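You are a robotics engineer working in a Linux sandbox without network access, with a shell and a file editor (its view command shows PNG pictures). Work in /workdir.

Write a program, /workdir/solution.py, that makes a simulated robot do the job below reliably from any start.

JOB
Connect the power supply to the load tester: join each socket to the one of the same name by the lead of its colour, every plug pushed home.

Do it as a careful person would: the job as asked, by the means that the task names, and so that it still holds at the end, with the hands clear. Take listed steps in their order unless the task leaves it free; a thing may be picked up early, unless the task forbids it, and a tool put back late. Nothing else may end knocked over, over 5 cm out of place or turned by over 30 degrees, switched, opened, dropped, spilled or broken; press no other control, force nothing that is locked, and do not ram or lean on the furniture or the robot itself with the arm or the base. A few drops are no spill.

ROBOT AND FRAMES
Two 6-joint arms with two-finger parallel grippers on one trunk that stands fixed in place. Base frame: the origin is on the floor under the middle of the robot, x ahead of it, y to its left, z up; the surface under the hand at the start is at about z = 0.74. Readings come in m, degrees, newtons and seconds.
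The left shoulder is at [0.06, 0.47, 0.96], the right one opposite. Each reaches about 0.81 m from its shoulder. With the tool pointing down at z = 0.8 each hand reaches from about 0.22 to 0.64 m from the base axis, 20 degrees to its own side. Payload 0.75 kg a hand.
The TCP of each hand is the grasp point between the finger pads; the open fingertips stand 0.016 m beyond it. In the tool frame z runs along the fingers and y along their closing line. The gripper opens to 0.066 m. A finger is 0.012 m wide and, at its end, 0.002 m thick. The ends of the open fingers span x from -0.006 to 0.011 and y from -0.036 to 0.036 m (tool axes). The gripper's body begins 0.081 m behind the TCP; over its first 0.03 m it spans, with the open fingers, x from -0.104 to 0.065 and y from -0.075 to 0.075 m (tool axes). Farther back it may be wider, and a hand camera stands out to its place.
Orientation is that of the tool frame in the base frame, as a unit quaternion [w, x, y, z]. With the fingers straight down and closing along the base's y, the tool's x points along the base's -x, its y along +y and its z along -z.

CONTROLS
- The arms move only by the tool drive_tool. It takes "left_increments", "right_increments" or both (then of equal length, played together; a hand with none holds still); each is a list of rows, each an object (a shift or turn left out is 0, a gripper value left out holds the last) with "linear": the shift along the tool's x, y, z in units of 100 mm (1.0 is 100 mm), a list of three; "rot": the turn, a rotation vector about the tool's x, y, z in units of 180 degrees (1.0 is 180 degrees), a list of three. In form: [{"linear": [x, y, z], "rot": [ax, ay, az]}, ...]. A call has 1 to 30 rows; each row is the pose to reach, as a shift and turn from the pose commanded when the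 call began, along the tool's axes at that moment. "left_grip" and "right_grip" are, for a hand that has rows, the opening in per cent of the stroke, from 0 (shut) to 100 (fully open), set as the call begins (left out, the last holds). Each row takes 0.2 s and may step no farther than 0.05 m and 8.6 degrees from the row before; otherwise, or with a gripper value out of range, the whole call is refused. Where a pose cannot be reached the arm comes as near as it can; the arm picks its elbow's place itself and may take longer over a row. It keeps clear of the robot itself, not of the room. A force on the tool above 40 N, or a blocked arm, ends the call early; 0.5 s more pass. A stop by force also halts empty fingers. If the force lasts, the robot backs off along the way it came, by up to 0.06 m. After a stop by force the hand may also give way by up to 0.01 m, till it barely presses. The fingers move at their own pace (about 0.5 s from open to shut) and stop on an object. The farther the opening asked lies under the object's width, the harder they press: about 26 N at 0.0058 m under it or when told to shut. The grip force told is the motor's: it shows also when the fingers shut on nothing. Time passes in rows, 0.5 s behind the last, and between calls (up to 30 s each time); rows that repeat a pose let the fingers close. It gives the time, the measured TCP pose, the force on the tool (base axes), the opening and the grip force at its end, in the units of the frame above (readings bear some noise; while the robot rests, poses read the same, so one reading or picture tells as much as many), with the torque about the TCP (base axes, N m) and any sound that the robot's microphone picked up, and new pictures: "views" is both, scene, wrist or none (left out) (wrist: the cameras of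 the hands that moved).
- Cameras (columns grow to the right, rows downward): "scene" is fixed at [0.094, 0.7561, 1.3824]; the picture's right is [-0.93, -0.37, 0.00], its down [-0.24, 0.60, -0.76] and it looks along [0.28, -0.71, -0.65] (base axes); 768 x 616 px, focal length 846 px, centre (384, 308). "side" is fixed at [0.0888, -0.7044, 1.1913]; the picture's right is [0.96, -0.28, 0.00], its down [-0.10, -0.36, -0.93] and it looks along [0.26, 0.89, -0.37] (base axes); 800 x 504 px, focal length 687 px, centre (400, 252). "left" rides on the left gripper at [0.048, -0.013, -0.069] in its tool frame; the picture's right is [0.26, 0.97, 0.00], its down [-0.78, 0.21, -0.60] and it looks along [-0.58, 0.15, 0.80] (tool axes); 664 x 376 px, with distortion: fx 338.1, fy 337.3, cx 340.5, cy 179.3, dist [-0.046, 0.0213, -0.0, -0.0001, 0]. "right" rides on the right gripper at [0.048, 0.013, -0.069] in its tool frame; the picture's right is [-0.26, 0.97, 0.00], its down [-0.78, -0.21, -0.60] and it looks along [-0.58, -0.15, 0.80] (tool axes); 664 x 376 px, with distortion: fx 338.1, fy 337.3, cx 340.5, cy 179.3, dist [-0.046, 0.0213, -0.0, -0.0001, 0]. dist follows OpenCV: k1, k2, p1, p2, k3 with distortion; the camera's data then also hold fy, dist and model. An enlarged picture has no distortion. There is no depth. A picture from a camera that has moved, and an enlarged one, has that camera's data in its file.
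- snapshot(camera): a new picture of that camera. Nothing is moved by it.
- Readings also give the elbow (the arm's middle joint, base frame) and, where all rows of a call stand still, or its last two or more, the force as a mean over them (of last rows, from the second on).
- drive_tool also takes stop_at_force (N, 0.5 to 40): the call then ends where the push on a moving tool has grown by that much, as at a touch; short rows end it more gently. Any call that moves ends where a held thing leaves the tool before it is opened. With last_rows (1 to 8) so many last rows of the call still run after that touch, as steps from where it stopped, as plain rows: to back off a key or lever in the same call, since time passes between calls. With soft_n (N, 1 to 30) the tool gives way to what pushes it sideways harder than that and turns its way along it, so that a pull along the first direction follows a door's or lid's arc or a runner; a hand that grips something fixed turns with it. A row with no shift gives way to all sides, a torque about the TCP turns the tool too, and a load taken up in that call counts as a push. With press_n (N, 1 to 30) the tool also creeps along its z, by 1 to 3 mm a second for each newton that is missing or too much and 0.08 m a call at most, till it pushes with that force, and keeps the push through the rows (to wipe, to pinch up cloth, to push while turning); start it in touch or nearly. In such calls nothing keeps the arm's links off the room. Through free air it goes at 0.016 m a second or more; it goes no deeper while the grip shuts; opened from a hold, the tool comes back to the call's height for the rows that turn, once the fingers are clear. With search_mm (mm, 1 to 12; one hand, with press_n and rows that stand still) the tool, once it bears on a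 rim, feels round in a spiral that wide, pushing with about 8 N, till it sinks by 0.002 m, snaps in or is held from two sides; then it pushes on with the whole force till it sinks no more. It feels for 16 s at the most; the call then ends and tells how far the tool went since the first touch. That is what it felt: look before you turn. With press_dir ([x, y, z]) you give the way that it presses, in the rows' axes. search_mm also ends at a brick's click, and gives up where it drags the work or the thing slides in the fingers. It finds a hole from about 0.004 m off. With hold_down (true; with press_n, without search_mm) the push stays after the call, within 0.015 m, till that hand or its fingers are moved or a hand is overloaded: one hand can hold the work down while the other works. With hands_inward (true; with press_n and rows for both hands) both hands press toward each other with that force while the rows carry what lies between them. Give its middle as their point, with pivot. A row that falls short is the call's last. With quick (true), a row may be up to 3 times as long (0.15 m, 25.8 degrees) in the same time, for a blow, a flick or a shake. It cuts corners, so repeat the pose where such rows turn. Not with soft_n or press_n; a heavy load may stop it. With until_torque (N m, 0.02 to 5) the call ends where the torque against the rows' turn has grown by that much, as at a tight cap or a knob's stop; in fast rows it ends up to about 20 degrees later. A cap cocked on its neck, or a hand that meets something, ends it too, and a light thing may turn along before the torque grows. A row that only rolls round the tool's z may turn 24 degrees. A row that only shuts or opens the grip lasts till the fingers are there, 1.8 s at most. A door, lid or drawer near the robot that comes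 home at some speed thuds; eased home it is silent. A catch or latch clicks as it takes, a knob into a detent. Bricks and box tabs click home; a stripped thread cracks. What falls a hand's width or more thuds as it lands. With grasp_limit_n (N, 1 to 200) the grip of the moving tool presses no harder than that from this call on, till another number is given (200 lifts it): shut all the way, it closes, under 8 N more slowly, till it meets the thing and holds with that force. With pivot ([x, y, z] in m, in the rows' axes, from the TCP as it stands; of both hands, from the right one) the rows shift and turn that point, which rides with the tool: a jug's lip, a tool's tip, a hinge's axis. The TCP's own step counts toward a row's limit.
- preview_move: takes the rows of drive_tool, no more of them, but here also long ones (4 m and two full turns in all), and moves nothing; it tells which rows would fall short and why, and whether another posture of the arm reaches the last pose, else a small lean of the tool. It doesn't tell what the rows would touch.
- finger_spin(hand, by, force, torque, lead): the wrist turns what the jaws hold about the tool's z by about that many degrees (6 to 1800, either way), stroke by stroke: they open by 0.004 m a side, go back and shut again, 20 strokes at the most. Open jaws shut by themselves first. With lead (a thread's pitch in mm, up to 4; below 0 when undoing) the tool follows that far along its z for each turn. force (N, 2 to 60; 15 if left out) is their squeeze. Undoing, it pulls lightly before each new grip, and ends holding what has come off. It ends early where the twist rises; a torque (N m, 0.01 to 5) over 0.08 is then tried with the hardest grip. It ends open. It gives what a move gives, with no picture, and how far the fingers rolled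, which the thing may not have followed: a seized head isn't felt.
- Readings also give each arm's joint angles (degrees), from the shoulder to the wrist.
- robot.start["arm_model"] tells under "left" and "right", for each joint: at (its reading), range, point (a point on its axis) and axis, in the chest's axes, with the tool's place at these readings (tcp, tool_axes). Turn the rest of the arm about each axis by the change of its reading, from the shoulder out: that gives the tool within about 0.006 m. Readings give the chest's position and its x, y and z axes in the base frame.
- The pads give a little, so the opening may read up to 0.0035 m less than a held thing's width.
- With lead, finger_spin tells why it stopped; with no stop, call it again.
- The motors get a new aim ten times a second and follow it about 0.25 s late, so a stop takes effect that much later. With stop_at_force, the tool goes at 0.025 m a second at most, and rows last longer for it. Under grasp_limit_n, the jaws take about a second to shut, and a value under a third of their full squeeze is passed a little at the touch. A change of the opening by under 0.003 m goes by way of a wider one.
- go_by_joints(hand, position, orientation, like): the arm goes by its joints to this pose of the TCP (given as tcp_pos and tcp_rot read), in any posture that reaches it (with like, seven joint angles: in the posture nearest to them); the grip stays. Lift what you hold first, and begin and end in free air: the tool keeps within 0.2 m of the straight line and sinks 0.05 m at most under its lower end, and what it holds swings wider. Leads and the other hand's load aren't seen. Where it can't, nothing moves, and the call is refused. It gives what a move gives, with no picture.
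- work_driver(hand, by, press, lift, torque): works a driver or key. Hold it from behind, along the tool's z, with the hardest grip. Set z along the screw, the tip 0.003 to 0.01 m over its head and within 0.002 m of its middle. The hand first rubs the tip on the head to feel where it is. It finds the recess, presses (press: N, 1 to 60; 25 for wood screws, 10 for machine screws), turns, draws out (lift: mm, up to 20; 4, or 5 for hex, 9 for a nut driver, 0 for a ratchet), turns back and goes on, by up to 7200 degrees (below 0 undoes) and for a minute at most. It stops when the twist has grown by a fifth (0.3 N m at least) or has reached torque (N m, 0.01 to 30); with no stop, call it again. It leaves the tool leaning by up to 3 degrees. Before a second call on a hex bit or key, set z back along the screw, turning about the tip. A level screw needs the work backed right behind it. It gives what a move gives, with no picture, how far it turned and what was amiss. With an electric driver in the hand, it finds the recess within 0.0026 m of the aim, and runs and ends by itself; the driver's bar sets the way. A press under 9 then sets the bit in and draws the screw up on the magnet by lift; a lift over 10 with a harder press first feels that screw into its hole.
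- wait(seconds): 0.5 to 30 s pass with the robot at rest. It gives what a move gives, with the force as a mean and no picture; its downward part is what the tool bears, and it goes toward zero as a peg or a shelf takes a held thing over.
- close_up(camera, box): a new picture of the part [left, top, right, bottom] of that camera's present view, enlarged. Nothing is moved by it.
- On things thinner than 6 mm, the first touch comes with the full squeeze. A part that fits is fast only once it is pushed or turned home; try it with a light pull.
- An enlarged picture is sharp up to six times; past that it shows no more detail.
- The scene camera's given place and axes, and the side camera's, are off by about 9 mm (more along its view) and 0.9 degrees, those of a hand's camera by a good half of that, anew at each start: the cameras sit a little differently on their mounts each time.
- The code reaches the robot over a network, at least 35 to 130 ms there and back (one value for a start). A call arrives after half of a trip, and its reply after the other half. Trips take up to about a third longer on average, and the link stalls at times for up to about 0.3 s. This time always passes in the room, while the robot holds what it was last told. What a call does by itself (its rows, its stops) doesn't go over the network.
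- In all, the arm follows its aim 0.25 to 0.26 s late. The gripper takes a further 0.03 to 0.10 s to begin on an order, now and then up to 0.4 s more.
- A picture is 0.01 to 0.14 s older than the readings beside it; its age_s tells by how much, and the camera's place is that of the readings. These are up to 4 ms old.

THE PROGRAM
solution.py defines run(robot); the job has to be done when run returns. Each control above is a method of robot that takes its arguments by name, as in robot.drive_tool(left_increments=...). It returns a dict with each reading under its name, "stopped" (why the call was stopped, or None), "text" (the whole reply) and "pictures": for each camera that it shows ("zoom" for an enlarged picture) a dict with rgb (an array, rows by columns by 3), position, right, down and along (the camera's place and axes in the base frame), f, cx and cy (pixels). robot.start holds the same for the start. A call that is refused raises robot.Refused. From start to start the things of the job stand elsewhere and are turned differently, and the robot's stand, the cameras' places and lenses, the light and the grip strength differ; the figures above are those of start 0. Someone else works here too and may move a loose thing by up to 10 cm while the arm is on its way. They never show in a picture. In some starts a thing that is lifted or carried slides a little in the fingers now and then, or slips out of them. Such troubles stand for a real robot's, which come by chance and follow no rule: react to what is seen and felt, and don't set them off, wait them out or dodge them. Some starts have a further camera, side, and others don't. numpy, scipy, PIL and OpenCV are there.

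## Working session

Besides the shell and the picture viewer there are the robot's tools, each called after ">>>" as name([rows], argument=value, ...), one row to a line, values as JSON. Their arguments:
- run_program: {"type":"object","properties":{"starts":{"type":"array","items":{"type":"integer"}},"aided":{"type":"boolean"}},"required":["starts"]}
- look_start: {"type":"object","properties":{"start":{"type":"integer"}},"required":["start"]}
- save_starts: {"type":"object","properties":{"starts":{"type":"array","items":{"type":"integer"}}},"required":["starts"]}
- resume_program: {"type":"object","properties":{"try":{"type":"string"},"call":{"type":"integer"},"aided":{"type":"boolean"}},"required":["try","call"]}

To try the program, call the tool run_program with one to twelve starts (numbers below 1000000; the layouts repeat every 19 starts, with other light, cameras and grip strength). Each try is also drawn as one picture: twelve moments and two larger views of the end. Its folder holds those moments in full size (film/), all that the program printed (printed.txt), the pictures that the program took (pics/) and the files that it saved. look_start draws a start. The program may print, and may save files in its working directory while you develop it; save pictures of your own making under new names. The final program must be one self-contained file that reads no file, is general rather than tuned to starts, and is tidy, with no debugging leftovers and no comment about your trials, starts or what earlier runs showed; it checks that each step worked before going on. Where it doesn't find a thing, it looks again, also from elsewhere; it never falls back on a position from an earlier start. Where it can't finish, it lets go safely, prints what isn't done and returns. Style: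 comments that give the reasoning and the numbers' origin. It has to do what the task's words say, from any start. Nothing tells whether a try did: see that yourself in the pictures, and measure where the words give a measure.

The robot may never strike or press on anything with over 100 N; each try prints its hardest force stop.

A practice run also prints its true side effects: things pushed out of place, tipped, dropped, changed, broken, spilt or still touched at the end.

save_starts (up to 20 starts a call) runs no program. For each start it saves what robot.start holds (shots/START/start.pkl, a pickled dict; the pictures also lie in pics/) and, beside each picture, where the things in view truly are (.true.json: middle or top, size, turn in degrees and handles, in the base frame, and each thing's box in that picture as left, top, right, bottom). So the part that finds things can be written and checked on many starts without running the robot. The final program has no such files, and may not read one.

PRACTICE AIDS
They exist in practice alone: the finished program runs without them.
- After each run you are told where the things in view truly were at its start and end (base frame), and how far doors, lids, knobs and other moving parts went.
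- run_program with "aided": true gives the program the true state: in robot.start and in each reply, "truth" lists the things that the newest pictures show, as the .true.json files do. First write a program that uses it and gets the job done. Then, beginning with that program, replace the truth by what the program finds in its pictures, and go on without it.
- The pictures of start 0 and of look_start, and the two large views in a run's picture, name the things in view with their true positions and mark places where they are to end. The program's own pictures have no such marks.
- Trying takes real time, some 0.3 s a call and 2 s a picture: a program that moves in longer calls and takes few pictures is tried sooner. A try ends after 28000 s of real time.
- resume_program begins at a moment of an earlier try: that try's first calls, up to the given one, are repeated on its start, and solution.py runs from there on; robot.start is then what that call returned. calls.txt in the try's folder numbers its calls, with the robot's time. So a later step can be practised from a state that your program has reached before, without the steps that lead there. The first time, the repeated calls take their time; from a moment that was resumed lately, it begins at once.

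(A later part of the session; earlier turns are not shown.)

```bash
cd /workdir && cat dev/p4.py
```

```text
# ---------------------------------------------------------------- the arms

STROKE = 66 * MM
TIP = np.array([3.3, 0, 16]) * MM  # the middle between the fingertips, in the tool frame
# N m per radian, measured by leaning each joint on a seated plug. The waist is so soft
# that a push commanded straight ahead would mostly go sideways.
STIFFNESS = np.array([75, 450, 400, 55, 115, 10])
# The edge of the robot's own deck, as near as its check against itself lets a hand come.
DECK_X, DECK_Z = 0.177, 0.838
OVER = 0.105  # a height that clears the supply, the tallest thing here, by 2 cm


def read_pose(reply, hand):
    w, *xyz = reply[hand + '_tcp_rot']
    return pose(reply[hand + '_tcp_pos'], Rotation.from_quat([*xyz, w]).as_matrix())


class Arm:
    """Where one hand truly is, and what to command to bring it somewhere.

    The joints read some degrees off and the camera sits some millimetres off; `errors` and
    `mount` hold what the pictures have told of that. A joint also rests short of its command:
    by `sag`, and by `slack` against the way it last went. Both are learnt from each move."""

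    def __init__(self, hand, start):
        self.hand = hand
        self.chain = Chain(start['arm_model'][hand], np.array(start['chest position']))
        self.errors = np.zeros(12)  # six joint offsets, and a step at the flange
        self.told = inverse(read_pose(start, hand)) @ View(start['pictures'][hand]).read
        self.mount, self.pictures = self.told, 1
        # First guesses, from a staircase of small commands; the shoulder carries the most.
        self.sag = np.array([0, 1.0, 0.4, 0, 0, 0]) * DEG
        self.slack = np.array([0.2, 0.75, 0.45, 0.2, 0.2, 0.15]) * DEG
        self.doubt = np.tile(np.diag([0.3 * DEG, 0.15 * DEG]) ** 2, (6, 1, 1))
        self.way = np.zeros(6)
        self.berth = 0.0  # by how much more than usual its commands keep off the deck
        self.hold = None  # the Hold that it has on a lead
        self.note(start)
        self.lose_command()

    def note(self, reply):
        self.read = read_pose(reply, self.hand)
        q = self.chain.joints(self.read)
        self.q = np.array(reply[self.hand + '_joint angles'])[self.chain.real] * DEG if q is None else q
        self.opening = reply[self.hand + '_width']
        self.force = np.array(reply.get(self.hand + '_mean force', reply[self.hand + '_force']))

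    def lose_command(self):
        """The robot has changed the command by itself: take it to be where the arm rests."""
        self.command, self.known = self.chain.forward(self.q - self.sag), False
        self.doubt[:, 0, 0] += self.slack ** 2

    def tool_at(self, q):
        return stepped(self.chain.forward(q + self.errors[:6]), self.errors[6:])

    @property
    def tool(self):
        return self.tool_at(self.q)

    def joints_for(self, T):
        q = self.chain.joints(T @ inverse(stepped(np.eye(4), self.errors[6:])))
        return None if q is None else q - self.errors[:6]

    def margin(self, T, last_too=True):
        q = self.joints_for(T)
        return -1.0 if q is None else self.chain.margin(q * (1, 1, 1, 1, 1, last_too))

    def nearest(self, T):
        """The pose itself or, if it lies too far out, the first in reach on the way to the shoulder."""
        inward = unit((self.chain.shoulder - T[:3, 3]) * (1, 1, 0))
        poses = (shifted(T, far * inward) for far in np.arange(0, 0.08, 2 * MM))
        return next((near for near in poses if self.margin(near, False) > -0.5 * DEG), T)

    def raised(self, T):
        """The pose high enough for the hand to pass over the boxes and the leads."""
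        lowest = place(T, hand_points(STROKE))[:, 2].min()
        return self.nearest(shifted(T, max(TABLE + OVER - lowest, 0) * UP))

    def off_deck(self, T):
        """A command moved ahead or up, whichever is less, so that the robot won't cut it short."""
        X = place(T, hand_points(round(self.opening, 3)))
        deep = (DECK_X, DECK_Z) - X[:, ::2] + self.berth
        ahead, up = deep[(deep > 0).all(1)].max(0, initial=0)
        return shifted(T, (ahead, 0, 0) if ahead < up else (0, 0, up))

    def commands(self, poses, pushes=None):
        """The commands that lead the tool through these poses, each just beyond the slack,
        and that make the fingertips push with these forces. No joint is sent against its end."""
        last, commands = self.q, []
        for T, push in zip(poses, np.zeros((len(poses), 3)) if pushes is None else pushes):
            q = self.joints_for(T)
            if q is None:
                raise Setback(f'the {self.hand} arm cannot reach')
            q = np.clip(last + wrap(q - last), *(self.chain.limits + (2.5 * DEG, -2.5 * DEG)).T)
            self.way = np.clip(self.way + (q - last) / (0.03 * DEG), -1, 1)
            axes, points = self.chain.hinges(q)
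            strain = np.cross(axes, place(T, TIP) - points) @ push / STIFFNESS
            commands.append(self.off_deck(self.chain.forward(q - self.sag + self.way * self.slack + strain)))
            last = q
        return commands

    def learn(self, before):
        """A Kalman step for each joint's sag and slack. Rest places scatter by about 0.15
        degrees, more after a long move, and the sag changes with the posture."""
        asked = self.chain.joints(self.command)
        if asked is None:
            return
        # A surprise of more than 0.6 degrees rather means that something is in the way.
        surprise = np.clip(self.q - asked - self.sag + self.way * self.slack, -0.6 * DEG, 0.6 * DEG)
        for j, moved in enumerate(np.abs(self.q - before)):
            doubt = self.doubt[j] + np.diag([0.04 * DEG + 0.01 * moved, 0.02 * DEG]) ** 2
            h = np.array([1, -self.way[j]])
            gain = doubt @ h / (h @ doubt @ h + ((0.1 if j < 3 else 0.3) * DEG + 0.01 * moved) ** 2)
            self.sag[j] += gain[0] * surprise[j]
            self.slack[j] = np.clip(self.slack[j] + gain[1] * surprise[j], 0, 2 * DEG)
            self.doubt[j] = doubt - np.outer(gain, h @ doubt)

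    def view(self, picture):
        """A picture of this hand's camera, with the joint angles at which it was taken."""
        view = View(picture)
        self.pictures += 1
        self.told = between(self.told, inverse(self.read) @ view.read, 1 / self.pictures)
        q = self.chain.joints(view.read @ inverse(self.told))
        view.arm, view.q, view.opening = self, self.q if q is None else q, self.opening
        view.screens = view.fingers(1.0)
        return view

    def camera(self, view):
        return self.tool_at(view.q) @ self.mount

    def levers(self, q, T):
        """How the pose T, as seen from the hand, steps with each of the arm's errors."""
        axes, points = self.chain.hinges(q + self.errors[:6])
        joints = carried(T) @ np.c_[np.cross(points, axes), axes].T
        return -np.c_[joints, carried(inverse(self.tool_at(q)) @ T)]


class Setback(Exception):
    """A step didn't work out; the job goes on from a fresh look."""


def subdivided(starts, routes, pace, turning):
    """Each arm's route in equally many rows of at most `pace` mm and `turning` degrees."""
    routes = {arm: np.reshape(route, (-1, 4, 4)) for arm, route in routes.items()}
    rows = {arm: [starts[arm]] for arm in routes}
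    for leg in range(max(map(len, routes.values()))):
        ends = {arm: (rows[arm][-1], route[min(leg, len(route) - 1)]) for arm, route in routes.items()}
        steps = [step_to(*pair) for pair in ends.values()]
        count = 1 + int(max(max(norm(s[:3]) / MM / pace, norm(s[3:]) / DEG / turning) for s in steps))
        for arm, pair in ends.items():
            rows[arm] += [between(*pair, k / count) for k in range(1, count + 1)]
    return {arm: poses[1:] for arm, poses in rows.items()}


class Rig:
    """Moves the arms through true poses."""

    def __init__(self, robot):
        self.robot = robot
        self.arms = [Arm(hand, robot.start) for hand in HANDS]
        self.reply = robot.start
        self.heard = set()  # a latch snaps as it takes, and pops when it is pulled out

    def note(self, reply):
        self.reply = reply
        self.heard |= {sound for sound in ('snap', 'pop') if sound in str(reply.get('heard'))}
        for arm in self.arms:
            arm.note(reply)

    def sync(self, arm):
        """Rows count from the commanded pose, which a move by the joints sets outright."""
        if arm.known:
            return
        x, y, z, w = Rotation.from_matrix(arm.command[:3, :3]).as_quat()
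        try:
            self.note(self.robot.go_by_joints(hand=arm.hand, position=arm.command[:3, 3].tolist(), orientation=[w, x, y, z]))
            arm.known = not self.reply['stopped']
        except self.robot.Refused:
            pass

    def send(self, commands, openings=None, look=()):
        """Send commanded poses, 30 rows a call, within the limits of 50 mm and 8.6 degrees a row."""
        commands = subdivided({arm: arm.command for arm in commands}, commands, 48, 8.3)
        total = len(next(iter(commands.values())))
        for first in range(0, total, 30):
            order = {'views': 'wrist' if len(look) == len(commands) and first + 30 >= total else 'none'}
            for arm, poses in commands.items():
                steps = [step_to(arm.command, T) for T in poses[first:first + 30]]
                order[arm.hand + '_increments'] = [
                    {'linear': (s[:3] * 10).tolist(), 'rot': (s[3:] / np.pi).tolist()} for s in steps]
                if openings and arm in openings:
                    order[arm.hand + '_grip'] = float(np.clip(100 * openings[arm] / STROKE, 0, 100))
            try:
                self.note(self.robot.drive_tool(**order))
            except self.robot.Refused as refusal:
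                raise Setback(f'a move was refused: {refusal}')
            short = [key for key, value in self.reply.items() if isinstance(value, str) and value.startswith('row ')]
            if self.reply['stopped'] or short:
                for arm in self.arms:
                    arm.lose_command()
                    arm.berth += 4 * MM * any(arm.hand in key and 'body' in self.reply[key] for key in short)
                raise Setback(self.reply['stopped'] or short[0])
            for arm, poses in commands.items():
                arm.command = poses[first:first + 30][-1]

    def drive(self, routes, pace=30, pause=0, openings=None, look=(), touching=False):
        """Take the arms to a pose each, or through lists of poses, together, `pace` mm a row, and `pause` rows
        more. Gives new Views from the arms in `look`. `touching` says that something may hold
        an arm back, so that nothing is to be learnt from where it rests."""
        before = {arm: arm.q for arm in routes}
        rows = subdivided({arm: arm.tool for arm in routes}, routes, pace, min(7, pace / 2))
        self.send({arm: arm.commands([arm.nearest(T) for T in poses + poses[-1:] * pause]) for arm, poses in rows.items()},
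                  openings, look)
        if not touching:
            for arm in routes:
                arm.learn(before[arm])
        return self.views(look)

    def travel(self, goals, openings=None, look=()):
        """Take empty hands up, across and down. Across they go evenly in their joints, which
        keeps them in reach and turns each wrist the way round that is open to it."""
        ups = {arm: arm.raised(arm.tool) for arm in goals}
        low = {arm: T for arm, T in ups.items() if T[2, 3] > arm.tool[2, 3] + 0.01}
        if low:
            self.drive(low, pace=25)
        for arm in goals:
            self.sync(arm)
        ends = {arm: (arm.q, arm.joints_for(arm.raised(T))) for arm, T in goals.items()}
        if any(q is None for _, q in ends.values()):
            raise Setback('a place is out of reach')
        count = 1 + int(max(np.abs(last - first).max() for first, last in ends.values()) / (4.5 * DEG))
        routes = {arm: [arm.raised(arm.tool_at(q)) for q in np.linspace(*ends[arm], count + 1)[1:]] + [T]
                  for arm, T in goals.items()}
        return self.drive(routes, 36, 1, openings, look)

    def views(self, arms):
        pictures = self.reply.get('pictures') or {}
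        return {arm: arm.view(pictures.get(arm.hand) or self.robot.snapshot(camera=arm.hand)['pictures'][arm.hand])
                for arm in arms}

    def rest(self, arms, rows=1, openings=None, look=()):
        """Hold the commands, to work the fingers or to take pictures of a still scene."""
        self.send({arm: [arm.command] * rows for arm in arms}, openings, look)
        return self.views(look)

    def settle(self, goals, tolerance):
        """Correct, twice at most, till the fingertips are within `tolerance` mm of their goals."""
        for _ in range(2):
            off = {arm: T for arm, T in goals.items() if norm(place(arm.tool, TIP) - place(T, TIP)) > tolerance * MM}
            if off:
                self.drive(off, pace=6, pause=1)
        for arm, T in goals.items():
            step = step_to(T, arm.tool)
            if norm(step[:3]) > 9 * MM or norm(step[3:]) > 6 * DEG:
                raise Setback(f'something holds the {arm.hand} hand back')


# ---------------------------------------------------------------- the bench

# Play in the gears scatters each joint by about this much between pictures.
PLAY = np.array([0.04, 0.04, 0.04, 0.1, 0.1, 0.1]) * DEG


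class Bench:
    """The boxes' poses and the arms' errors, adjusted together to all sightings of the panels."""

    def __init__(self, arms):
        self.arms, self.panels = arms, {box: Panel(box) for box in BOXES}
        self.boxes, self.sightings = {}, []
        self.plugged = set()  # (colour, end) of each plug that is home

    def fit_fingers(self, arm, views):
        """The camera's true place on the hand, from the outlines of the open fingers."""
        prior, spread = inverse(arm.told), spread_of(6, 0.4)
        for view in views:
            view.screens = []
        fits = [fit_edges(view, Fingers(view.opening), prior, prior, spread, (12, 8, 5, 3, 1.5, 0.7)) for view in views]
        best = max(fits, key=lambda fit: fit.found).T
        fits = [fit_edges(view, Fingers(view.opening), best, prior, spread, (1.5, 0.7)) for view in views]
        fits = [fit for fit in fits if fit.share > 0.4]
        stiffness = np.linalg.inv(spread)
        pull = stiffness @ step_to(prior, best) + sum(f.pull + f.information @ step_to(f.T, best) for f in fits)
        arm.mount = inverse(stepped(best, -np.linalg.solve(stiffness + sum(f.information for f in fits), pull)))
        for view in views:
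            view.screens = view.fingers(1.0)
        print('mount', arm.hand, len(fits), step_to(arm.told, arm.mount) / U, file=LOG)  # dev
        return len(fits)

    def search(self, view):
        """Sight the panels by their patterns alone, as long as the arm's errors are unknown."""
        camera = view.arm.camera(view)
        for box in BOXES:
            fit = find_panel(view, camera, box, TABLE)
            if fit and fit.share > 0.45:
                self.boxes.setdefault(box, pose(place(camera, fit.T[:3, 3]) * (1, 1, 0) + TABLE * UP))
                self.sightings.append((view.arm, view.q, box, fit))

    def sight(self, view, box):
        """Fit a panel where it is expected. Gives its pose as the arm's model has to take it
        at this posture, and the Fit."""
        camera = view.arm.camera(view)
        levers = view.arm.levers(view.q, self.boxes[box])[:, :6]
        spread = levers @ np.diag((2 * PLAY) ** 2) @ levers.T + spread_of(0.5, 0.05)
        expected = inverse(camera) @ self.boxes[box]
        fit = fit_edges(view, self.panels[box], expected, expected, spread, (3, 1.5, 0.7))
        if fit.share < 0.9:
            # At full stretch an arm may be half a centimetre off its model.
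            wide = fit_edges(view, self.panels[box], expected, expected, 4 * spread + spread_of(2, 0.2), (8, 5, 3, 1.5, 0.7))
            fit = wide if wide.found > 1.05 * fit.found + 2 else fit
        if fit.found < 12 or fit.share < 0.35:
            return self.boxes[box], fit
        self.sightings.append((view.arm, view.q, box, fit))
        return camera @ fit.T, fit

    def adjust(self):
        """Gauss-Newton over twelve errors an arm and a box's x, y, z and yaw."""
        # The wrist joints read degrees off, the big ones tenths; the boxes stand on the table.
        arm_spread = np.r_[np.array([0.3, 0.5, 0.5, 3, 3, 3]) * DEG, np.array([1.5, 1, 2.5]) * MM, np.full(3, 0.4 * DEG)]
        stiffness = 1 / np.r_[np.tile(arm_spread, 2), np.tile([1, 1, 0.7 * MM, 3 * DEG], 2)] ** 2
        for round_ in range(6):
            off = np.zeros(32)
            off[:24] = np.concatenate([arm.errors for arm in self.arms])
            for box, T in self.boxes.items():
                off[24 + 4 * list(BOXES).index(box):][:4] = 0, 0, T[2, 3] - TABLE, heading(T)
            curvature, slope = np.diag(stiffness), stiffness * off
            self.misfits = []  # dev
            for arm, q, box, fit in self.sightings:
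                levers = arm.levers(q, self.boxes[box])
                J = np.zeros((6, 32))
                J[:, 12 * self.arms.index(arm):][:, :12] = levers
                J[[0, 1, 2, 5], 24 + 4 * list(BOXES).index(box) + np.arange(4)] = 1
                play = levers[:, :6] @ np.diag(PLAY ** 2) @ levers[:, :6].T + spread_of(0.15, 0.05)
                soften = np.linalg.inv(np.eye(6) + fit.information @ play)
                step = step_to(fit.T, inverse(arm.tool_at(q) @ arm.mount) @ self.boxes[box])
                information, pull = soften @ fit.information, soften @ (fit.pull + fit.information @ step)
                misfit = step @ information @ step
                weight = 1 / (1 + misfit / (25 if round_ > 2 else 2500))
                self.misfits.append(misfit)  # dev
                curvature, slope = curvature + weight * J.T @ information @ J, slope + weight * J.T @ pull
            change = -np.linalg.solve(curvature, slope)
            for k, arm in enumerate(self.arms):
                arm.errors = arm.errors + change[12 * k:][:12]
            for box, T in self.boxes.items():
                x, y, z, yaw = change[24 + 4 * list(BOXES).index(box):][:4]
                self.boxes[box] = stepped(T, np.array([x, y, z, 0, 0, yaw]))

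    @property
    def wall(self):
        """How far ahead the panels stand."""
        return min(T[0, 3] for T in self.boxes.values())

    @property
    def middle(self):
        return np.mean([T[1, 3] for T in self.boxes.values()])

    def aside(self, arm):
        """Where an idle hand waits: high up, beyond the outer side of its own box."""
        box, side = (('supply', 1), ('tester', -1))[self.arms.index(arm)]
        y = self.boxes[box][1, 3] + side * (BOXES[box][1] / 2 * MM + 0.1)
        return pose((self.wall - 0.19, y, TABLE + 0.2), tool_axes(0))

    def open_ends(self, colour):
        return tuple(end for end in (0, 1) if (colour, end) not in self.plugged)

    def home(self, colour, end, gap=None):
        """A plug's pose in its socket, or with its nose `gap` before it."""
        box = list(BOXES)[end]
        return self.boxes[box] @ pose(socket_at(box, colour) - (HOME if gap is None else NOSE + gap, 0, 0))

    def cases(self, camera, margin=0.0):
        """The boxes, as screens of a View."""
        return [(self.panels[box].case, inverse(T) @ camera, margin) for box, T in self.boxes.items()]

    def seated(self, camera, margin, plugs=None):
        """The plugs that are home, as screens of a View."""
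        return [(part, inverse(self.home(*plug)) @ camera, margin)
                for plug in (self.plugged if plugs is None else plugs) for part in Plug(plug[0]).parts]

    def room(self, points):
        """How near these points come to either box, or to the lugs at its sides."""
        nearest = np.inf
        for box, T in self.boxes.items():
            half = np.array(BOXES[box]) * MM / 2
            out = np.abs(place(inverse(T), points) - half * (1, 0, 1)) - half - (0, 6 * MM, 0)
            nearest = min(nearest, norm(np.maximum(out, 0)).min())
        return nearest
```

```bash
cd /workdir && cat dev/p5.py dev/p6.py
```

```text
# ---------------------------------------------------------------- the leads

ARC = np.linspace(0, CABLE, 81)  # a cable is kept as points 5 mm apart


def spaced(line):
    """A line's points, spread evenly, as many as a cable has."""
    arc = np.r_[0, np.cumsum(norm(np.diff(line, axis=0)))]
    return np.stack([np.interp(ARC / CABLE * arc[-1], arc, values) for values in line.T], 1)


def bent(plugs):
    """The springy cable between two plugs, as the cubic curve that has its length. From a
    socket it stands out into the air and droops by about 12 mm."""
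    t = np.linspace(0, 1, 41)[:, None]
    blend = np.hstack([(1 - t) ** 3, 3 * t * (1 - t) ** 2, 3 * t ** 2 * (1 - t), t ** 3])
    curves = [blend @ [place(T, (-TAIL - far, 0, 0)) for T, far in zip(np.repeat(plugs, 2, 0), (0, handle, handle, 0))]
              for handle in np.arange(0.1, 0.3, 0.01)]
    cable = spaced(min(curves, key=lambda curve: abs(norm(np.diff(curve, axis=0)).sum() - CABLE)))
    cable[:, 2] = np.maximum(cable[:, 2] - 12 * MM * np.sin(np.pi * ARC / CABLE), TABLE + RADIUS)
    return cable


def straight(x, y, z=LYING, slack=0.0):
    """The plugs' poses of a lead that lies along the bench with its middle at this place."""
    half = (CABLE - slack) / 2 + TAIL
    return [pose((x, y + side * half, z), turned(side * np.pi / 2)) for side in (1, -1)]


def lifted(plugs, height, slack):
    """The plugs raised, and drawn back towards each other so that the cable doesn't pull."""
    return [shifted(T, height * UP) @ pose((-slack / 2, 0, 0)) for T in plugs]


class Lead:
    """A lead as it lies or would lie. End 0 goes to the supply and end 1 to the tester; `ends`
    are those still to be plugged in. `found` tells which plugs were seen, rather than guessed
    from the cable, and `blur` how far off a shape may be that was only foreseen."""

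    def __init__(self, colour, plugs, cable=None, ends=(0, 1), found=(True, True), blur=0.0):
        self.colour, self.plugs, self.ends, self.found, self.blur = colour, plugs, ends, found, blur
        self.cable = bent(plugs) if cable is None else cable
        half = WIDTH[colour] / 2 - 3
        top = np.array([(x, y, 3.5) for x in np.linspace(-15, 19.5, 7)
                        for y in np.linspace(-half, half, 2 + int(half / 3))]) * MM
        # Balls as thick as the cable, which together make up the lead's upper side.
        self.tops = [place(T, top) for T in plugs]
        self.beads = np.concatenate([self.cable] + self.tops)
        self.tree = cKDTree(self.beads[:, :2])

    @functools.lru_cache(None)
    def crossings(self, other):
        """The numbers of the beads that lie over or under another lead; the cable's come first.
        Side by side they are 6 mm apart, but what seems to touch a plug may as well hide its edge."""
        far, theirs = other.tree.query(self.beads[:, :2], distance_upper_bound=0.03)
        on_plug = np.maximum(np.arange(len(far)), theirs) >= len(ARC)
        return np.flatnonzero(far < 4 * MM + np.maximum(self.blur + other.blur, 4 * MM * on_plug))

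    def strayed(self, other):
        """Whether this lead lay elsewhere than another sight of it shows."""
        return other.tree.query(self.cable[:, :2])[0].max() > 0.012

    def inside(self, point):
        """How deep a point lies in this lead's loop, once plugged in; below 0 outside."""
        loop = np.r_[[place(self.plugs[0], (NOSE, 0, 0))], self.cable[::4], [place(self.plugs[1], (NOSE, 0, 0))]]
        return cv2.pointPolygonTest(np.float32(loop[:, :2] / MM), tuple(point[:2] / MM), True) * MM


class Chart:
    """The table from above, each cell taken from the view that shows it largest."""
    CELL = 2 * MM

    def __init__(self, views, corner, size):
        self.corner = np.array(corner)
        cells = self.corner + np.moveaxis(np.indices(np.int32(np.array(size) / self.CELL)), 0, -1) * self.CELL
        points = np.insert(cells, 2, TABLE + 1.5 * RADIUS, -1)
        best, self.rgb = np.zeros(cells.shape[:2]), np.zeros(points.shape, np.float32)
        for view in views:
            X = place(inverse(view.arm.camera(view)), points)
            worth = view.shows(X) / norm(X) ** 2
            self.rgb[worth > best] = sample(view.rgb, view.project(X))[worth > best]
            best = np.maximum(best, worth)
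        self.scores = colour_scores(self.rgb)
        # A cell that no view shows speaks a little for any cable.
        self.scores[best == 0] = 0.3

    def at(self, layer, points):
        return ndimage.map_coordinates(layer, np.moveaxis((points - self.corner) / self.CELL, -1, 0), order=1)

    def follow(self, colour, plug, other=None):
        """Trace the cable from a plug, keeping the 200 best tracks at each centimetre. Its
        stiffness bridges what is hidden. `other` is the plug where it has to end, if known."""
        layer = cv2.GaussianBlur(self.scores[..., COLOURS.index(colour)], (0, 0), 1.0)
        turns = np.array([0, 2, -2, 5, -5, 9, -9, 15, -15]) * DEG
        tracks = np.array([[place(plug, (-TAIL, y * MM, 0))[:2]] for y in (-2, 0, 2)])
        ways, worth = np.full(3, heading(plug) + np.pi), np.zeros(3)
        for left in np.arange(CABLE - 0.01, -1e-6, -0.01):
            ways = (ways[:, None] + turns).ravel()
            tracks = np.repeat(tracks, len(turns), 0)
            ahead = tracks[:, -1] + 0.01 * np.c_[np.cos(ways), np.sin(ways)]
            worth = (worth[:, None] - (turns / (15 * DEG)) ** 2).ravel() + self.at(layer, ahead)
            rank = worth.copy()
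            if other is not None:
                rank -= np.maximum(norm(ahead - place(other, (-TAIL, 0, 0))[:2]) - left - 0.008, 0) / 0.005
            order = np.argsort(-rank)
            distinct = np.unique(np.c_[ahead / (1.5 * MM), ways / (2 * DEG)].round()[order], axis=0, return_index=True)[1]
            keep = order[np.sort(distinct)[:200]]
            tracks, ways, worth = np.concatenate([tracks, ahead[:, None]], 1)[keep], ways[keep], worth[keep]
        track = tracks[0]
        if other is not None:
            track = track + np.linspace(0, 1, len(track))[:, None] ** 4 * (place(other, (-TAIL, 0, 0))[:2] - track[-1])
        return np.insert(spaced(track), 2, TABLE + RADIUS, 1)

    def lead(self, colour, plugs, ends):
        """The Lead to one or two plugs, of which one that is home comes last. Of two loose
        ends the left one is for the supply, which stands on the left."""
        cable = self.follow(colour, *plugs)
        found = [True, len(plugs) == 2]
        if not found[1]:
            way = unit(cable[-1] - cable[-5])
            plugs = [*plugs, pose((*(cable[-1] + TAIL * way)[:2], LYING), turned(np.arctan2(way[1], way[0])))]
        first = plugs[0][1, 3] < plugs[1][1, 3] if len(ends) == 2 else ends[0] == found[1]
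        way = -1 if first else 1
        return Lead(colour, plugs[::way], cable[::way], ends, found[::way])

    def hidden(self, lead, other):
        """How much of a cable's width is missing where it crosses another lead, 0 to 1.
        The other's colour on one of its plugs counts for more than that."""
        theirs = self.scores[..., COLOURS.index(other.colour)]
        if any((self.at(theirs, lead.tops[end][:, :2]) > 0.6).sum() >= 3 for end in lead.ends if lead.found[end]):
            return 2.0
        across = np.cross(unit(np.gradient(lead.cable, axis=0)), UP)[:, None, :2] * np.arange(-8, 9)[:, None] * MM
        width = self.at(self.scores[..., COLOURS.index(lead.colour)], lead.cable[:, None, :2] + across).sum(1)
        near = other.tree.query(lead.cable[:, :2])[0] < 9 * MM
        return 1 - width[near].min() / max(np.median(width), 1) if near.any() else 0.3

    def piled(self, leads, order):
        """The leads, from the bottom up, as they agree best with their crossings. Where those
        tell little, it goes by the `order` of the colours that was known before."""
        def known(a, b):
            return np.sign(order.index(b.colour) - order.index(a.colour)) if {a.colour, b.colour} <= set(order) else 0

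        under = {(a, b): self.hidden(a, b) - self.hidden(b, a) + 0.4 * known(a, b)
                 for a, b in itertools.permutations(leads, 2) if len(a.crossings(b))}
        return max(itertools.permutations(leads),
                   key=lambda pile: sum(under.get(pair, 0) for pair in itertools.combinations(pile, 2)))


# ---------------------------------------------------------------- taking hold
# Costs count in units of the bother of moving one lead aside.

HOPELESS = 10.0
RIDING = 4.0    # the cost of lifting a lead while another lies on it
DRAGGING = 3.0  # the cost of moving a lead by only one of its loose ends
PLAY_ROOM = 9 * MM  # by which the fingers open wider than what they close on


def stances(best, leans, rolls, reversals=(0,)):
    """Ways to set the hand on a lead as (cost, stance), the most natural first. A stance is the
    lean along the lead, the roll about it and the half turn that faces the hand the other way."""
    return sorted((0.08 * ((lean - best) / 14) ** 2 + 0.012 * abs(roll) + 0.15 * reverse / 180, (lean, roll, reverse))
                  for lean, roll, reverse in itertools.product(leans, rolls, reversals))


# To plug in, the fingers' front must clear the panel and the rear camera the table.
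# On a cable they had better not lean: only one corner would reach down past its middle.
TO_PLUG = stances(22, (12, 18, 24, 30, 35), (0, -6, 6))
TO_SHIFT = stances(22, (-12, 0, 12, 24, 35), (0, -6, 6), (0, 180))
ON_CABLE = stances(4, (-12, 6, 20), (0, -12, 12, -18, 18, -24, 24, -35, 35), (0, 180))


class Station:
    """A place to hold a lead. T is where the fingertips go, with x towards the nearer plug's
    nose; `plug` is that plug's pose from there, with the cable between them straight."""

    def __init__(self, lead, end, T, plug, width, cost):
        self.colour, self.end, self.T, self.plug = lead.colour, end, T, pose(np.array(plug) * MM)
        self.width, self.on_plug, self.cost = width, width > 2 * RADIUS, cost

    def settled(self, stance):
        """Closing on a plug takes the roll out: it lies flat against the fingers."""
        return (stance[0], 0, stance[2]) if self.on_plug else stance

    @functools.lru_cache(None)
    def ringed(self, loop):
        return loop.inside(self.T[:3, 3]) > 0

    @functools.lru_cache(None)
    def crowding(self, other):
        """The cost of another lead's nearness. The fingers thicken upwards by 0.42 mm a mm,
        and lean back over the cable by about as much again."""
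        beads = place(inverse(self.T), other.beads)
        over = beads[:, 2] + RADIUS
        beads[:, 0] += np.clip(-beads[:, 0], 0, 0.45 * np.maximum(over, 0))
        out = np.abs(beads[:, :2]) - (6 * MM, (self.width + PLAY_ROOM) / 2 + 2.6 * MM)
        beside = norm(np.maximum(out, 0)) + np.minimum(out.max(1), 0) - RADIUS - 0.42 * np.maximum(over, 0)
        room = np.where(over > -1.5 * MM, beside, 1.0).min() - other.blur
        return 2.5 * np.clip((2 * MM - room) / (7 * MM), 0, 1) ** 2


@functools.lru_cache(None)
def stations(lead, end):
    """Low on the plug's rear half, which alone is firm enough to plug in; high on it, above
    any cable alongside; and on the cable, with the tips right down at the table."""
    found = [Station(lead, end, lead.plugs[end] @ pose((-2 * MM, 0, up * MM)), (2, 0, -up), WIDTH[lead.colour] * MM,
                     cost if lead.found[end] else HOPELESS) for up, cost in ((-2, 0.0), (1.6, 0.4))]
    cable = lead.cable[::1 - 2 * end]
    for k in range(3, 16, 4):
        way = cable[k - 2] - cable[k + 2]
        T = pose((*cable[k, :2], TABLE), turned(np.arctan2(way[1], way[0])))
        found.append(Station(lead, end, T, ((TAIL + ARC[k]) / MM, 0, 6.5), 2 * RADIUS, 0.1 + 3 * ARC[k]))
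    return found


def hand_in(stance):
    """The tool's pose in a Station's frame."""
    lean, roll, reverse = np.array(stance) * DEG
    R = turned(reverse, 0, roll) @ tool_axes(lean)
    return pose(-R @ TIP, R)


class Hold:
    """One arm's way of holding one end of a lead."""

    def __init__(self, arm, station, stance):
        self.arm, self.station, self.colour, self.end = arm, station, station.colour, station.end
        self.T, self.hand = station.T, hand_in(stance)
        self.grip = inverse(hand_in(station.settled(stance))) @ station.plug  # the plug's pose in the tool frame
        self.opening = station.width + PLAY_ROOM
        self.stance = stance  # dev

    def backed(self, distance):
        """The tool's pose, drawn back along the fingers from the grasp."""
        return self.T @ self.hand @ pose((0, 0, -distance))

    def carrying(self, plug):
        """The tool's pose that has the plug at this pose."""
        return plug @ inverse(self.grip)

    @property
    def plug(self):
        return self.arm.tool @ self.grip


def cramp(arm, bench, T, opening):
    """The cost of a tool pose for being near a joint's end, a box or the robot's deck."""
    q = arm.joints_for(T)
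    margin = -1 if q is None else arm.chain.margin(q)
    if margin < 1 * DEG:
        return HOPELESS
    points = hand_points(round(opening, 3))
    room = min(bench.room(place(T, points)), (place(T, points)[:, 2] - TABLE).min() + 14 * MM)
    for tool in (T, arm.chain.forward(q)):
        X = place(tool, points)
        room = min(room, np.maximum(X[:, 0] - DECK_X, X[:, 2] - DECK_Z).min() + 1 * MM)
    if room < 1 * MM:
        return HOPELESS
    return 0.4 * max(1 - margin / (9 * DEG), 0) + max(1 - room / (8 * MM), 0) ** 2


@functools.lru_cache(None)
def bump(spot, other):
    """The cost of another lead where one is laid down. It should lie flat, off the plugs and
    the loops, with room for the fingers to let go. On a landing a plug may stray by a centimetre."""
    cost = sum(0.5 * stations(spot, end)[0].crowding(other) for end in spot.ends)
    if len(spot.ends) == 1:
        axis = place(spot.plugs[spot.ends[0]], [(x, 0, 0) for x in (-TAIL, 0, NOSE)])
        gap = other.tree.query(axis[:, :2])[0].min() - WIDTH[spot.colour] / 2 * MM
        return cost + 0.8 * np.clip((22 * MM - gap) / (15 * MM), 0, 1)
    crossings = other.crossings(spot)
    return cost + (0.2 if other.ends else 0.6) * (len(crossings) > 0) + 0.8 * (crossings >= len(ARC)).any()


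def cheapest(options):
    return min(options, key=lambda option: option[0])


# ---------------------------------------------------------------- the plan

# A plug in the supply's upper row bars the fingers from the two sockets below it.
AFTER = {'orange': (), 'blue': (), 'red': (), 'yellow': ('orange', 'blue'), 'green': ('blue', 'red')}


class Planner:
    """Chooses the next lead to plug in, or to lay aside so that the others can be. A pile is a
    tuple of loose Leads from the bottom up; loops are the Leads that are plugged in. A plan is a
    list of steps, each a colour and the spot to lay that lead in, or None to plug it in.
    An option is a cost with the arm, the Station and the stance for a Hold."""

    def __init__(self, arms, bench):
        self.arms, self.bench = arms, bench
        self.loops = {colour: Lead(colour, [bench.home(colour, end) for end in (0, 1)], ends=(), blur=4 * MM)
                      for colour in COLOURS}
        self.misses = []                     # (colour, place) of each hold that has failed
        self.shifts = collections.Counter()  # how often each lead has been laid aside
        self.plan, self.dice = [], random.Random(0)

    @functools.lru_cache(None)
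    def tightness(self, arm, station, stance):
        """The cost of the hand's pose at a station, and on the way to it and back."""
        T = station.T @ hand_in(stance)
        cost = cramp(arm, self.bench, T, station.width + PLAY_ROOM)
        return cost if cost >= HOPELESS else cost + cramp(arm, self.bench, T @ pose((0, 0, -0.04)), station.width + PLAY_ROOM)

    @functools.lru_cache(None)
    def twists(self, arm, station, stance):
        """The last joint's angles at a station and high above it."""
        T = station.T @ hand_in(stance)
        return [q[5] for q in map(arm.joints_for, (T, arm.raised(T))) if q is not None]

    @functools.lru_cache(None)
    def option(self, arm, station, goal, firm=False):
        """The cheapest option at a station that also lets the arm bring that to the station
        `goal`, without its last joint having to go round past its end. A firm one will do for plugging in."""
        best = np.inf, None
        for cost, stance in TO_PLUG if firm else TO_SHIFT if station.on_plug else ON_CABLE:
            if cost >= best[0]:
                break
            first, last = (arm, station, stance), (arm, goal, station.settled(stance))
            cost += self.tightness(*first)
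            if cost < min(best[0], HOPELESS):
                cost += self.tightness(*last)
            if cost < min(best[0], HOPELESS):
                cost += HOPELESS * (np.ptp(self.twists(*first) + self.twists(*last)) > np.pi)
            best = cheapest([best, (cost, stance)])
        return best[0], arm, station, best[1]

    def snag(self, station, others):
        """A station's own cost, and what other leads and earlier misses add to it. One miss
        may be chance; several at one place are not."""
        misses = sum(colour == station.colour and math.dist(point, station.T[:3, 3]) < 15 * MM for colour, point in self.misses)
        return station.cost + 0.25 * misses ** 2 + sum(map(station.crowding, others))

    @functools.lru_cache(None)
    def plugger(self, colour, end):
        """The arm that plugs this end in: its own side's, unless the socket is too far for it."""
        home = stations(self.loops[colour], end)[0]
        return min(self.arms, key=lambda arm: 0.7 * (arm is not self.arms[end]) + self.option(arm, home, home, True)[0])

    def handed_over(self, lead, end):
        """Whether an end is first laid down for the other arm, while that one plugs its own in."""
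        return len(lead.ends) == 2 and self.plugger(lead.colour, end) is not self.arms[end]

    def firm_hold(self, lead, end, others=()):
        """The option for plugging an end in, by the arm that has to do so."""
        station, home = stations(lead, end)[0], stations(self.loops[lead.colour], end)[0]
        cost, *way = self.option(self.plugger(lead.colour, end), station, home, True)
        return cost + self.snag(station, others), *way

    def loose_hold(self, lead, end, arm, others, spot):
        """The cheapest option that will do to move an end to a spot. A hand that comes down
        inside a loop can't take the lead out from under it."""
        best = (np.inf,)
        for station, goal in zip(stations(lead, end), stations(spot, end)):
            if station.cost < best[0]:
                snag = self.snag(station, others) + DRAGGING * any(station.ringed(other) for other in others if not other.ends)
                if snag < best[0]:
                    cost, *way = self.option(arm, station, goal)
                    best = cheapest([best, (snag + cost, *way)])
        return best

    def shift_holds(self, lead, others, spot):
        """The options for laying a lead in a spot: a single end is for either arm, and of two
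        ends the dearer is left to drag if it costs more than that."""
        if len(lead.ends) == 1:
            return [cheapest(self.loose_hold(lead, *lead.ends, arm, others, spot) for arm in self.arms)]
        options = [self.loose_hold(lead, end, arm, others, spot) for end, arm in enumerate(self.arms)]
        return options if max(option[0] for option in options) < DRAGGING else [cheapest(options)]

    def plug_holds(self, lead, others):
        """The options for plugging a lead in, and the (cost, Lead) of the landing if it needs one."""
        options, landing = [], (0.0, None)
        for end in lead.ends:
            if self.handed_over(lead, end):
                landing = cheapest((cost + self.snag(stations(spot, end)[0], ()) + self.uneven(spot, others), spot)
                                   for spot, cost in self.landings(lead.colour, end).items())
                options.append(self.loose_hold(lead, end, self.arms[end], others, landing[1]))
            else:
                options.append(self.firm_hold(lead, end, others))
        return options, landing

    @functools.lru_cache(None)
    def landings(self, colour, end):
        """Where a loose end can be laid while the other is plugged in, as Leads with their costs.
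        The springy cable stays put only in the shape that a push on its tip alone would give it,
        Euler's elastica, and only if that bends by about a right angle."""
        root, side, length, found = self.bench.home(colour, 1 - end), 1 - 2 * end, CABLE + TAIL, {}
        for bend in np.arange(85, 116, 5) * DEG:
            m = np.sin(bend / 2) ** 2
            tip = place(root, (-TAIL - length * (2 * ellipe(m) / ellipk(m) - 1), side * length * 2 * np.sqrt(m) / ellipk(m), 0))
            plug = pose((*tip[:2], LYING), turned(side * (np.pi - bend)))
            spot = Lead(colour, [plug, root][::side], ends=(end,), blur=6 * MM)
            station, home = stations(spot, end)[0], stations(self.loops[colour], end)[0]
            found[spot] = self.option(self.plugger(colour, end), station, home, True)[0] + 0.2 * ((bend / DEG - 100) / 15) ** 2
        return found

    @functools.lru_cache(None)
    def spots(self, colour, ends):
        """Where a lead may be laid: on a landing, if one end is in, else in a straight lane. The
        gripper's rail, 75 mm to either side, has to clear the deck. The table ends about 5 cm
        beyond the tester, so no plug is laid farther than 3 cm beyond that."""
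        if len(ends) == 1:
            return list(self.landings(colour, *ends))
        corner = self.bench.boxes['tester'][1, 3] - BOXES['tester'][1] / 2 * MM
        lanes = itertools.product(np.arange(DECK_X + 0.082, self.bench.wall - 0.06, 0.012), (-0.025, 0.005, 0.035, 0.07))
        return [Lead(colour, straight(x, corner + beyond + CABLE / 2 + TAIL), blur=3 * MM) for x, beyond in lanes]

    def uneven(self, spot, others):
        return sum(bump(spot, other) for other in others)

    @functools.lru_cache(None)
    def trapped(self, lead, loop):
        """The cost of getting a lead out from under a loop: more where that passes low over it,
        near the panels, and most where it rings a plug in."""
        crossings = lead.beads[lead.crossings(loop)]
        ringed = sum(np.clip(loop.inside(T[:3, 3]) / 0.015 + 1, 0, 1) for T in lead.plugs)
        return 3.0 * ringed + 0.25 * (len(crossings) > 0) + 0.7 * (crossings[:, 0] > self.bench.wall - 0.06).any()

    def outcome(self, pile, loops, colour, spot):
        """A step's cost, and the pile and the loops after it. A lead that has been begun is
        finished before the next is laid over it, and one that lies on a lifted lead rides along."""
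        k = next((k for k, lead in enumerate(pile) if lead.colour == colour), None)
        if k is None or spot and spot.ends != pile[k].ends:
            return np.inf, pile, loops
        lead, rest = pile[k], pile[:k] + pile[k + 1:]
        cost = sum(RIDING for other in pile[k + 1:] if len(lead.crossings(other)))
        cost += sum(self.trapped(lead, loop) for loop in loops if len(lead.ends) == 2)
        if spot:
            options = self.shift_holds(lead, rest + loops, spot)
            cost += 1 + 0.5 * self.shifts[colour] + DRAGGING * (len(lead.ends) - len(options)) + self.uneven(spot, rest + loops)
            return cost + sum(option[0] for option in options), rest + (spot,), loops
        plugged = {loop.colour for loop in loops}
        if len(lead.ends) == 2 and (not plugged.issuperset(AFTER[colour]) or any(len(other.ends) == 1 for other in rest)):
            return np.inf, pile, loops
        options, landing = self.plug_holds(lead, rest + loops)
        more = tuple(self.loops[c] for c in COLOURS if c in plugged or c == colour)
        return cost + landing[0] + sum(option[0] for option in options), rest, more

    def varied(self, plan, pile):
        """A plan with a random change or a few: a step moved, or a shift added, dropped or sent elsewhere."""
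        plan, dice = list(plan), self.dice
        k, lead, luck = dice.randrange(len(plan)), dice.choice(pile), dice.random()
        colour, spot = plan[k]
        if luck < 0.25 or not spot and luck < 0.6:
            plan.insert(dice.randrange(len(plan)), plan.pop(k))
        elif not spot:
            plan.insert(dice.randint(0, k), (lead.colour, dice.choice(self.spots(lead.colour, lead.ends))))
        elif luck < 0.4:
            del plan[k]
        else:
            plan[k] = colour, dice.choice(self.spots(colour, spot.ends))
        return self.varied(plan, pile) if dice.random() < 0.3 else plan

    def next_step(self, pile, loops):
        """The first step of the cheapest plan that simulated annealing finds, or None. It sets
        out from the last plan, so that the steps don't go round in circles."""
        outcome = functools.lru_cache(None)(self.outcome)

        def price(plan, limit=np.inf):
            total, state = 0.0, (pile, loops)
            for step in plan:
                cost, *state = outcome(*state, *step)
                total += cost
                if total >= limit:
                    return np.inf
            return total

        there = {lead.colour for lead in pile + loops}
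        plain = [(lead.colour, None) for lead in sorted(pile, key=lambda lead: (len(lead.ends), COLOURS.index(lead.colour)))
                 if there.issuperset(AFTER[lead.colour])]
        if not plain:
            return None
        best = cheapest((price(plan), plan) for plan in (plain, self.plan, self.plan[1:]) if set(plain) <= set(plan))
        # Rounds set out from the best plan and afresh by turns. The dearer it is, the more may be fruitless.
        fruitless = 0
        while fruitless < min(1.5 * best[0], 12):
            before = best
            cost, plan = (price(plain), plain) if fruitless % 3 else best
            for heat in np.geomspace(1.5, 0.08, 4000):
                other = self.varied(plan, pile)
                new = price(other, cost + heat * self.dice.expovariate(1))
                if new < np.inf:
                    cost, plan = new, other
                    best = cheapest([best, (cost, plan)])
            fruitless = fruitless + 1 if best[0] > before[0] - 0.1 else 0
        self.plan = best[1]
        self.last = best  # dev
        return self.plan[0]
```

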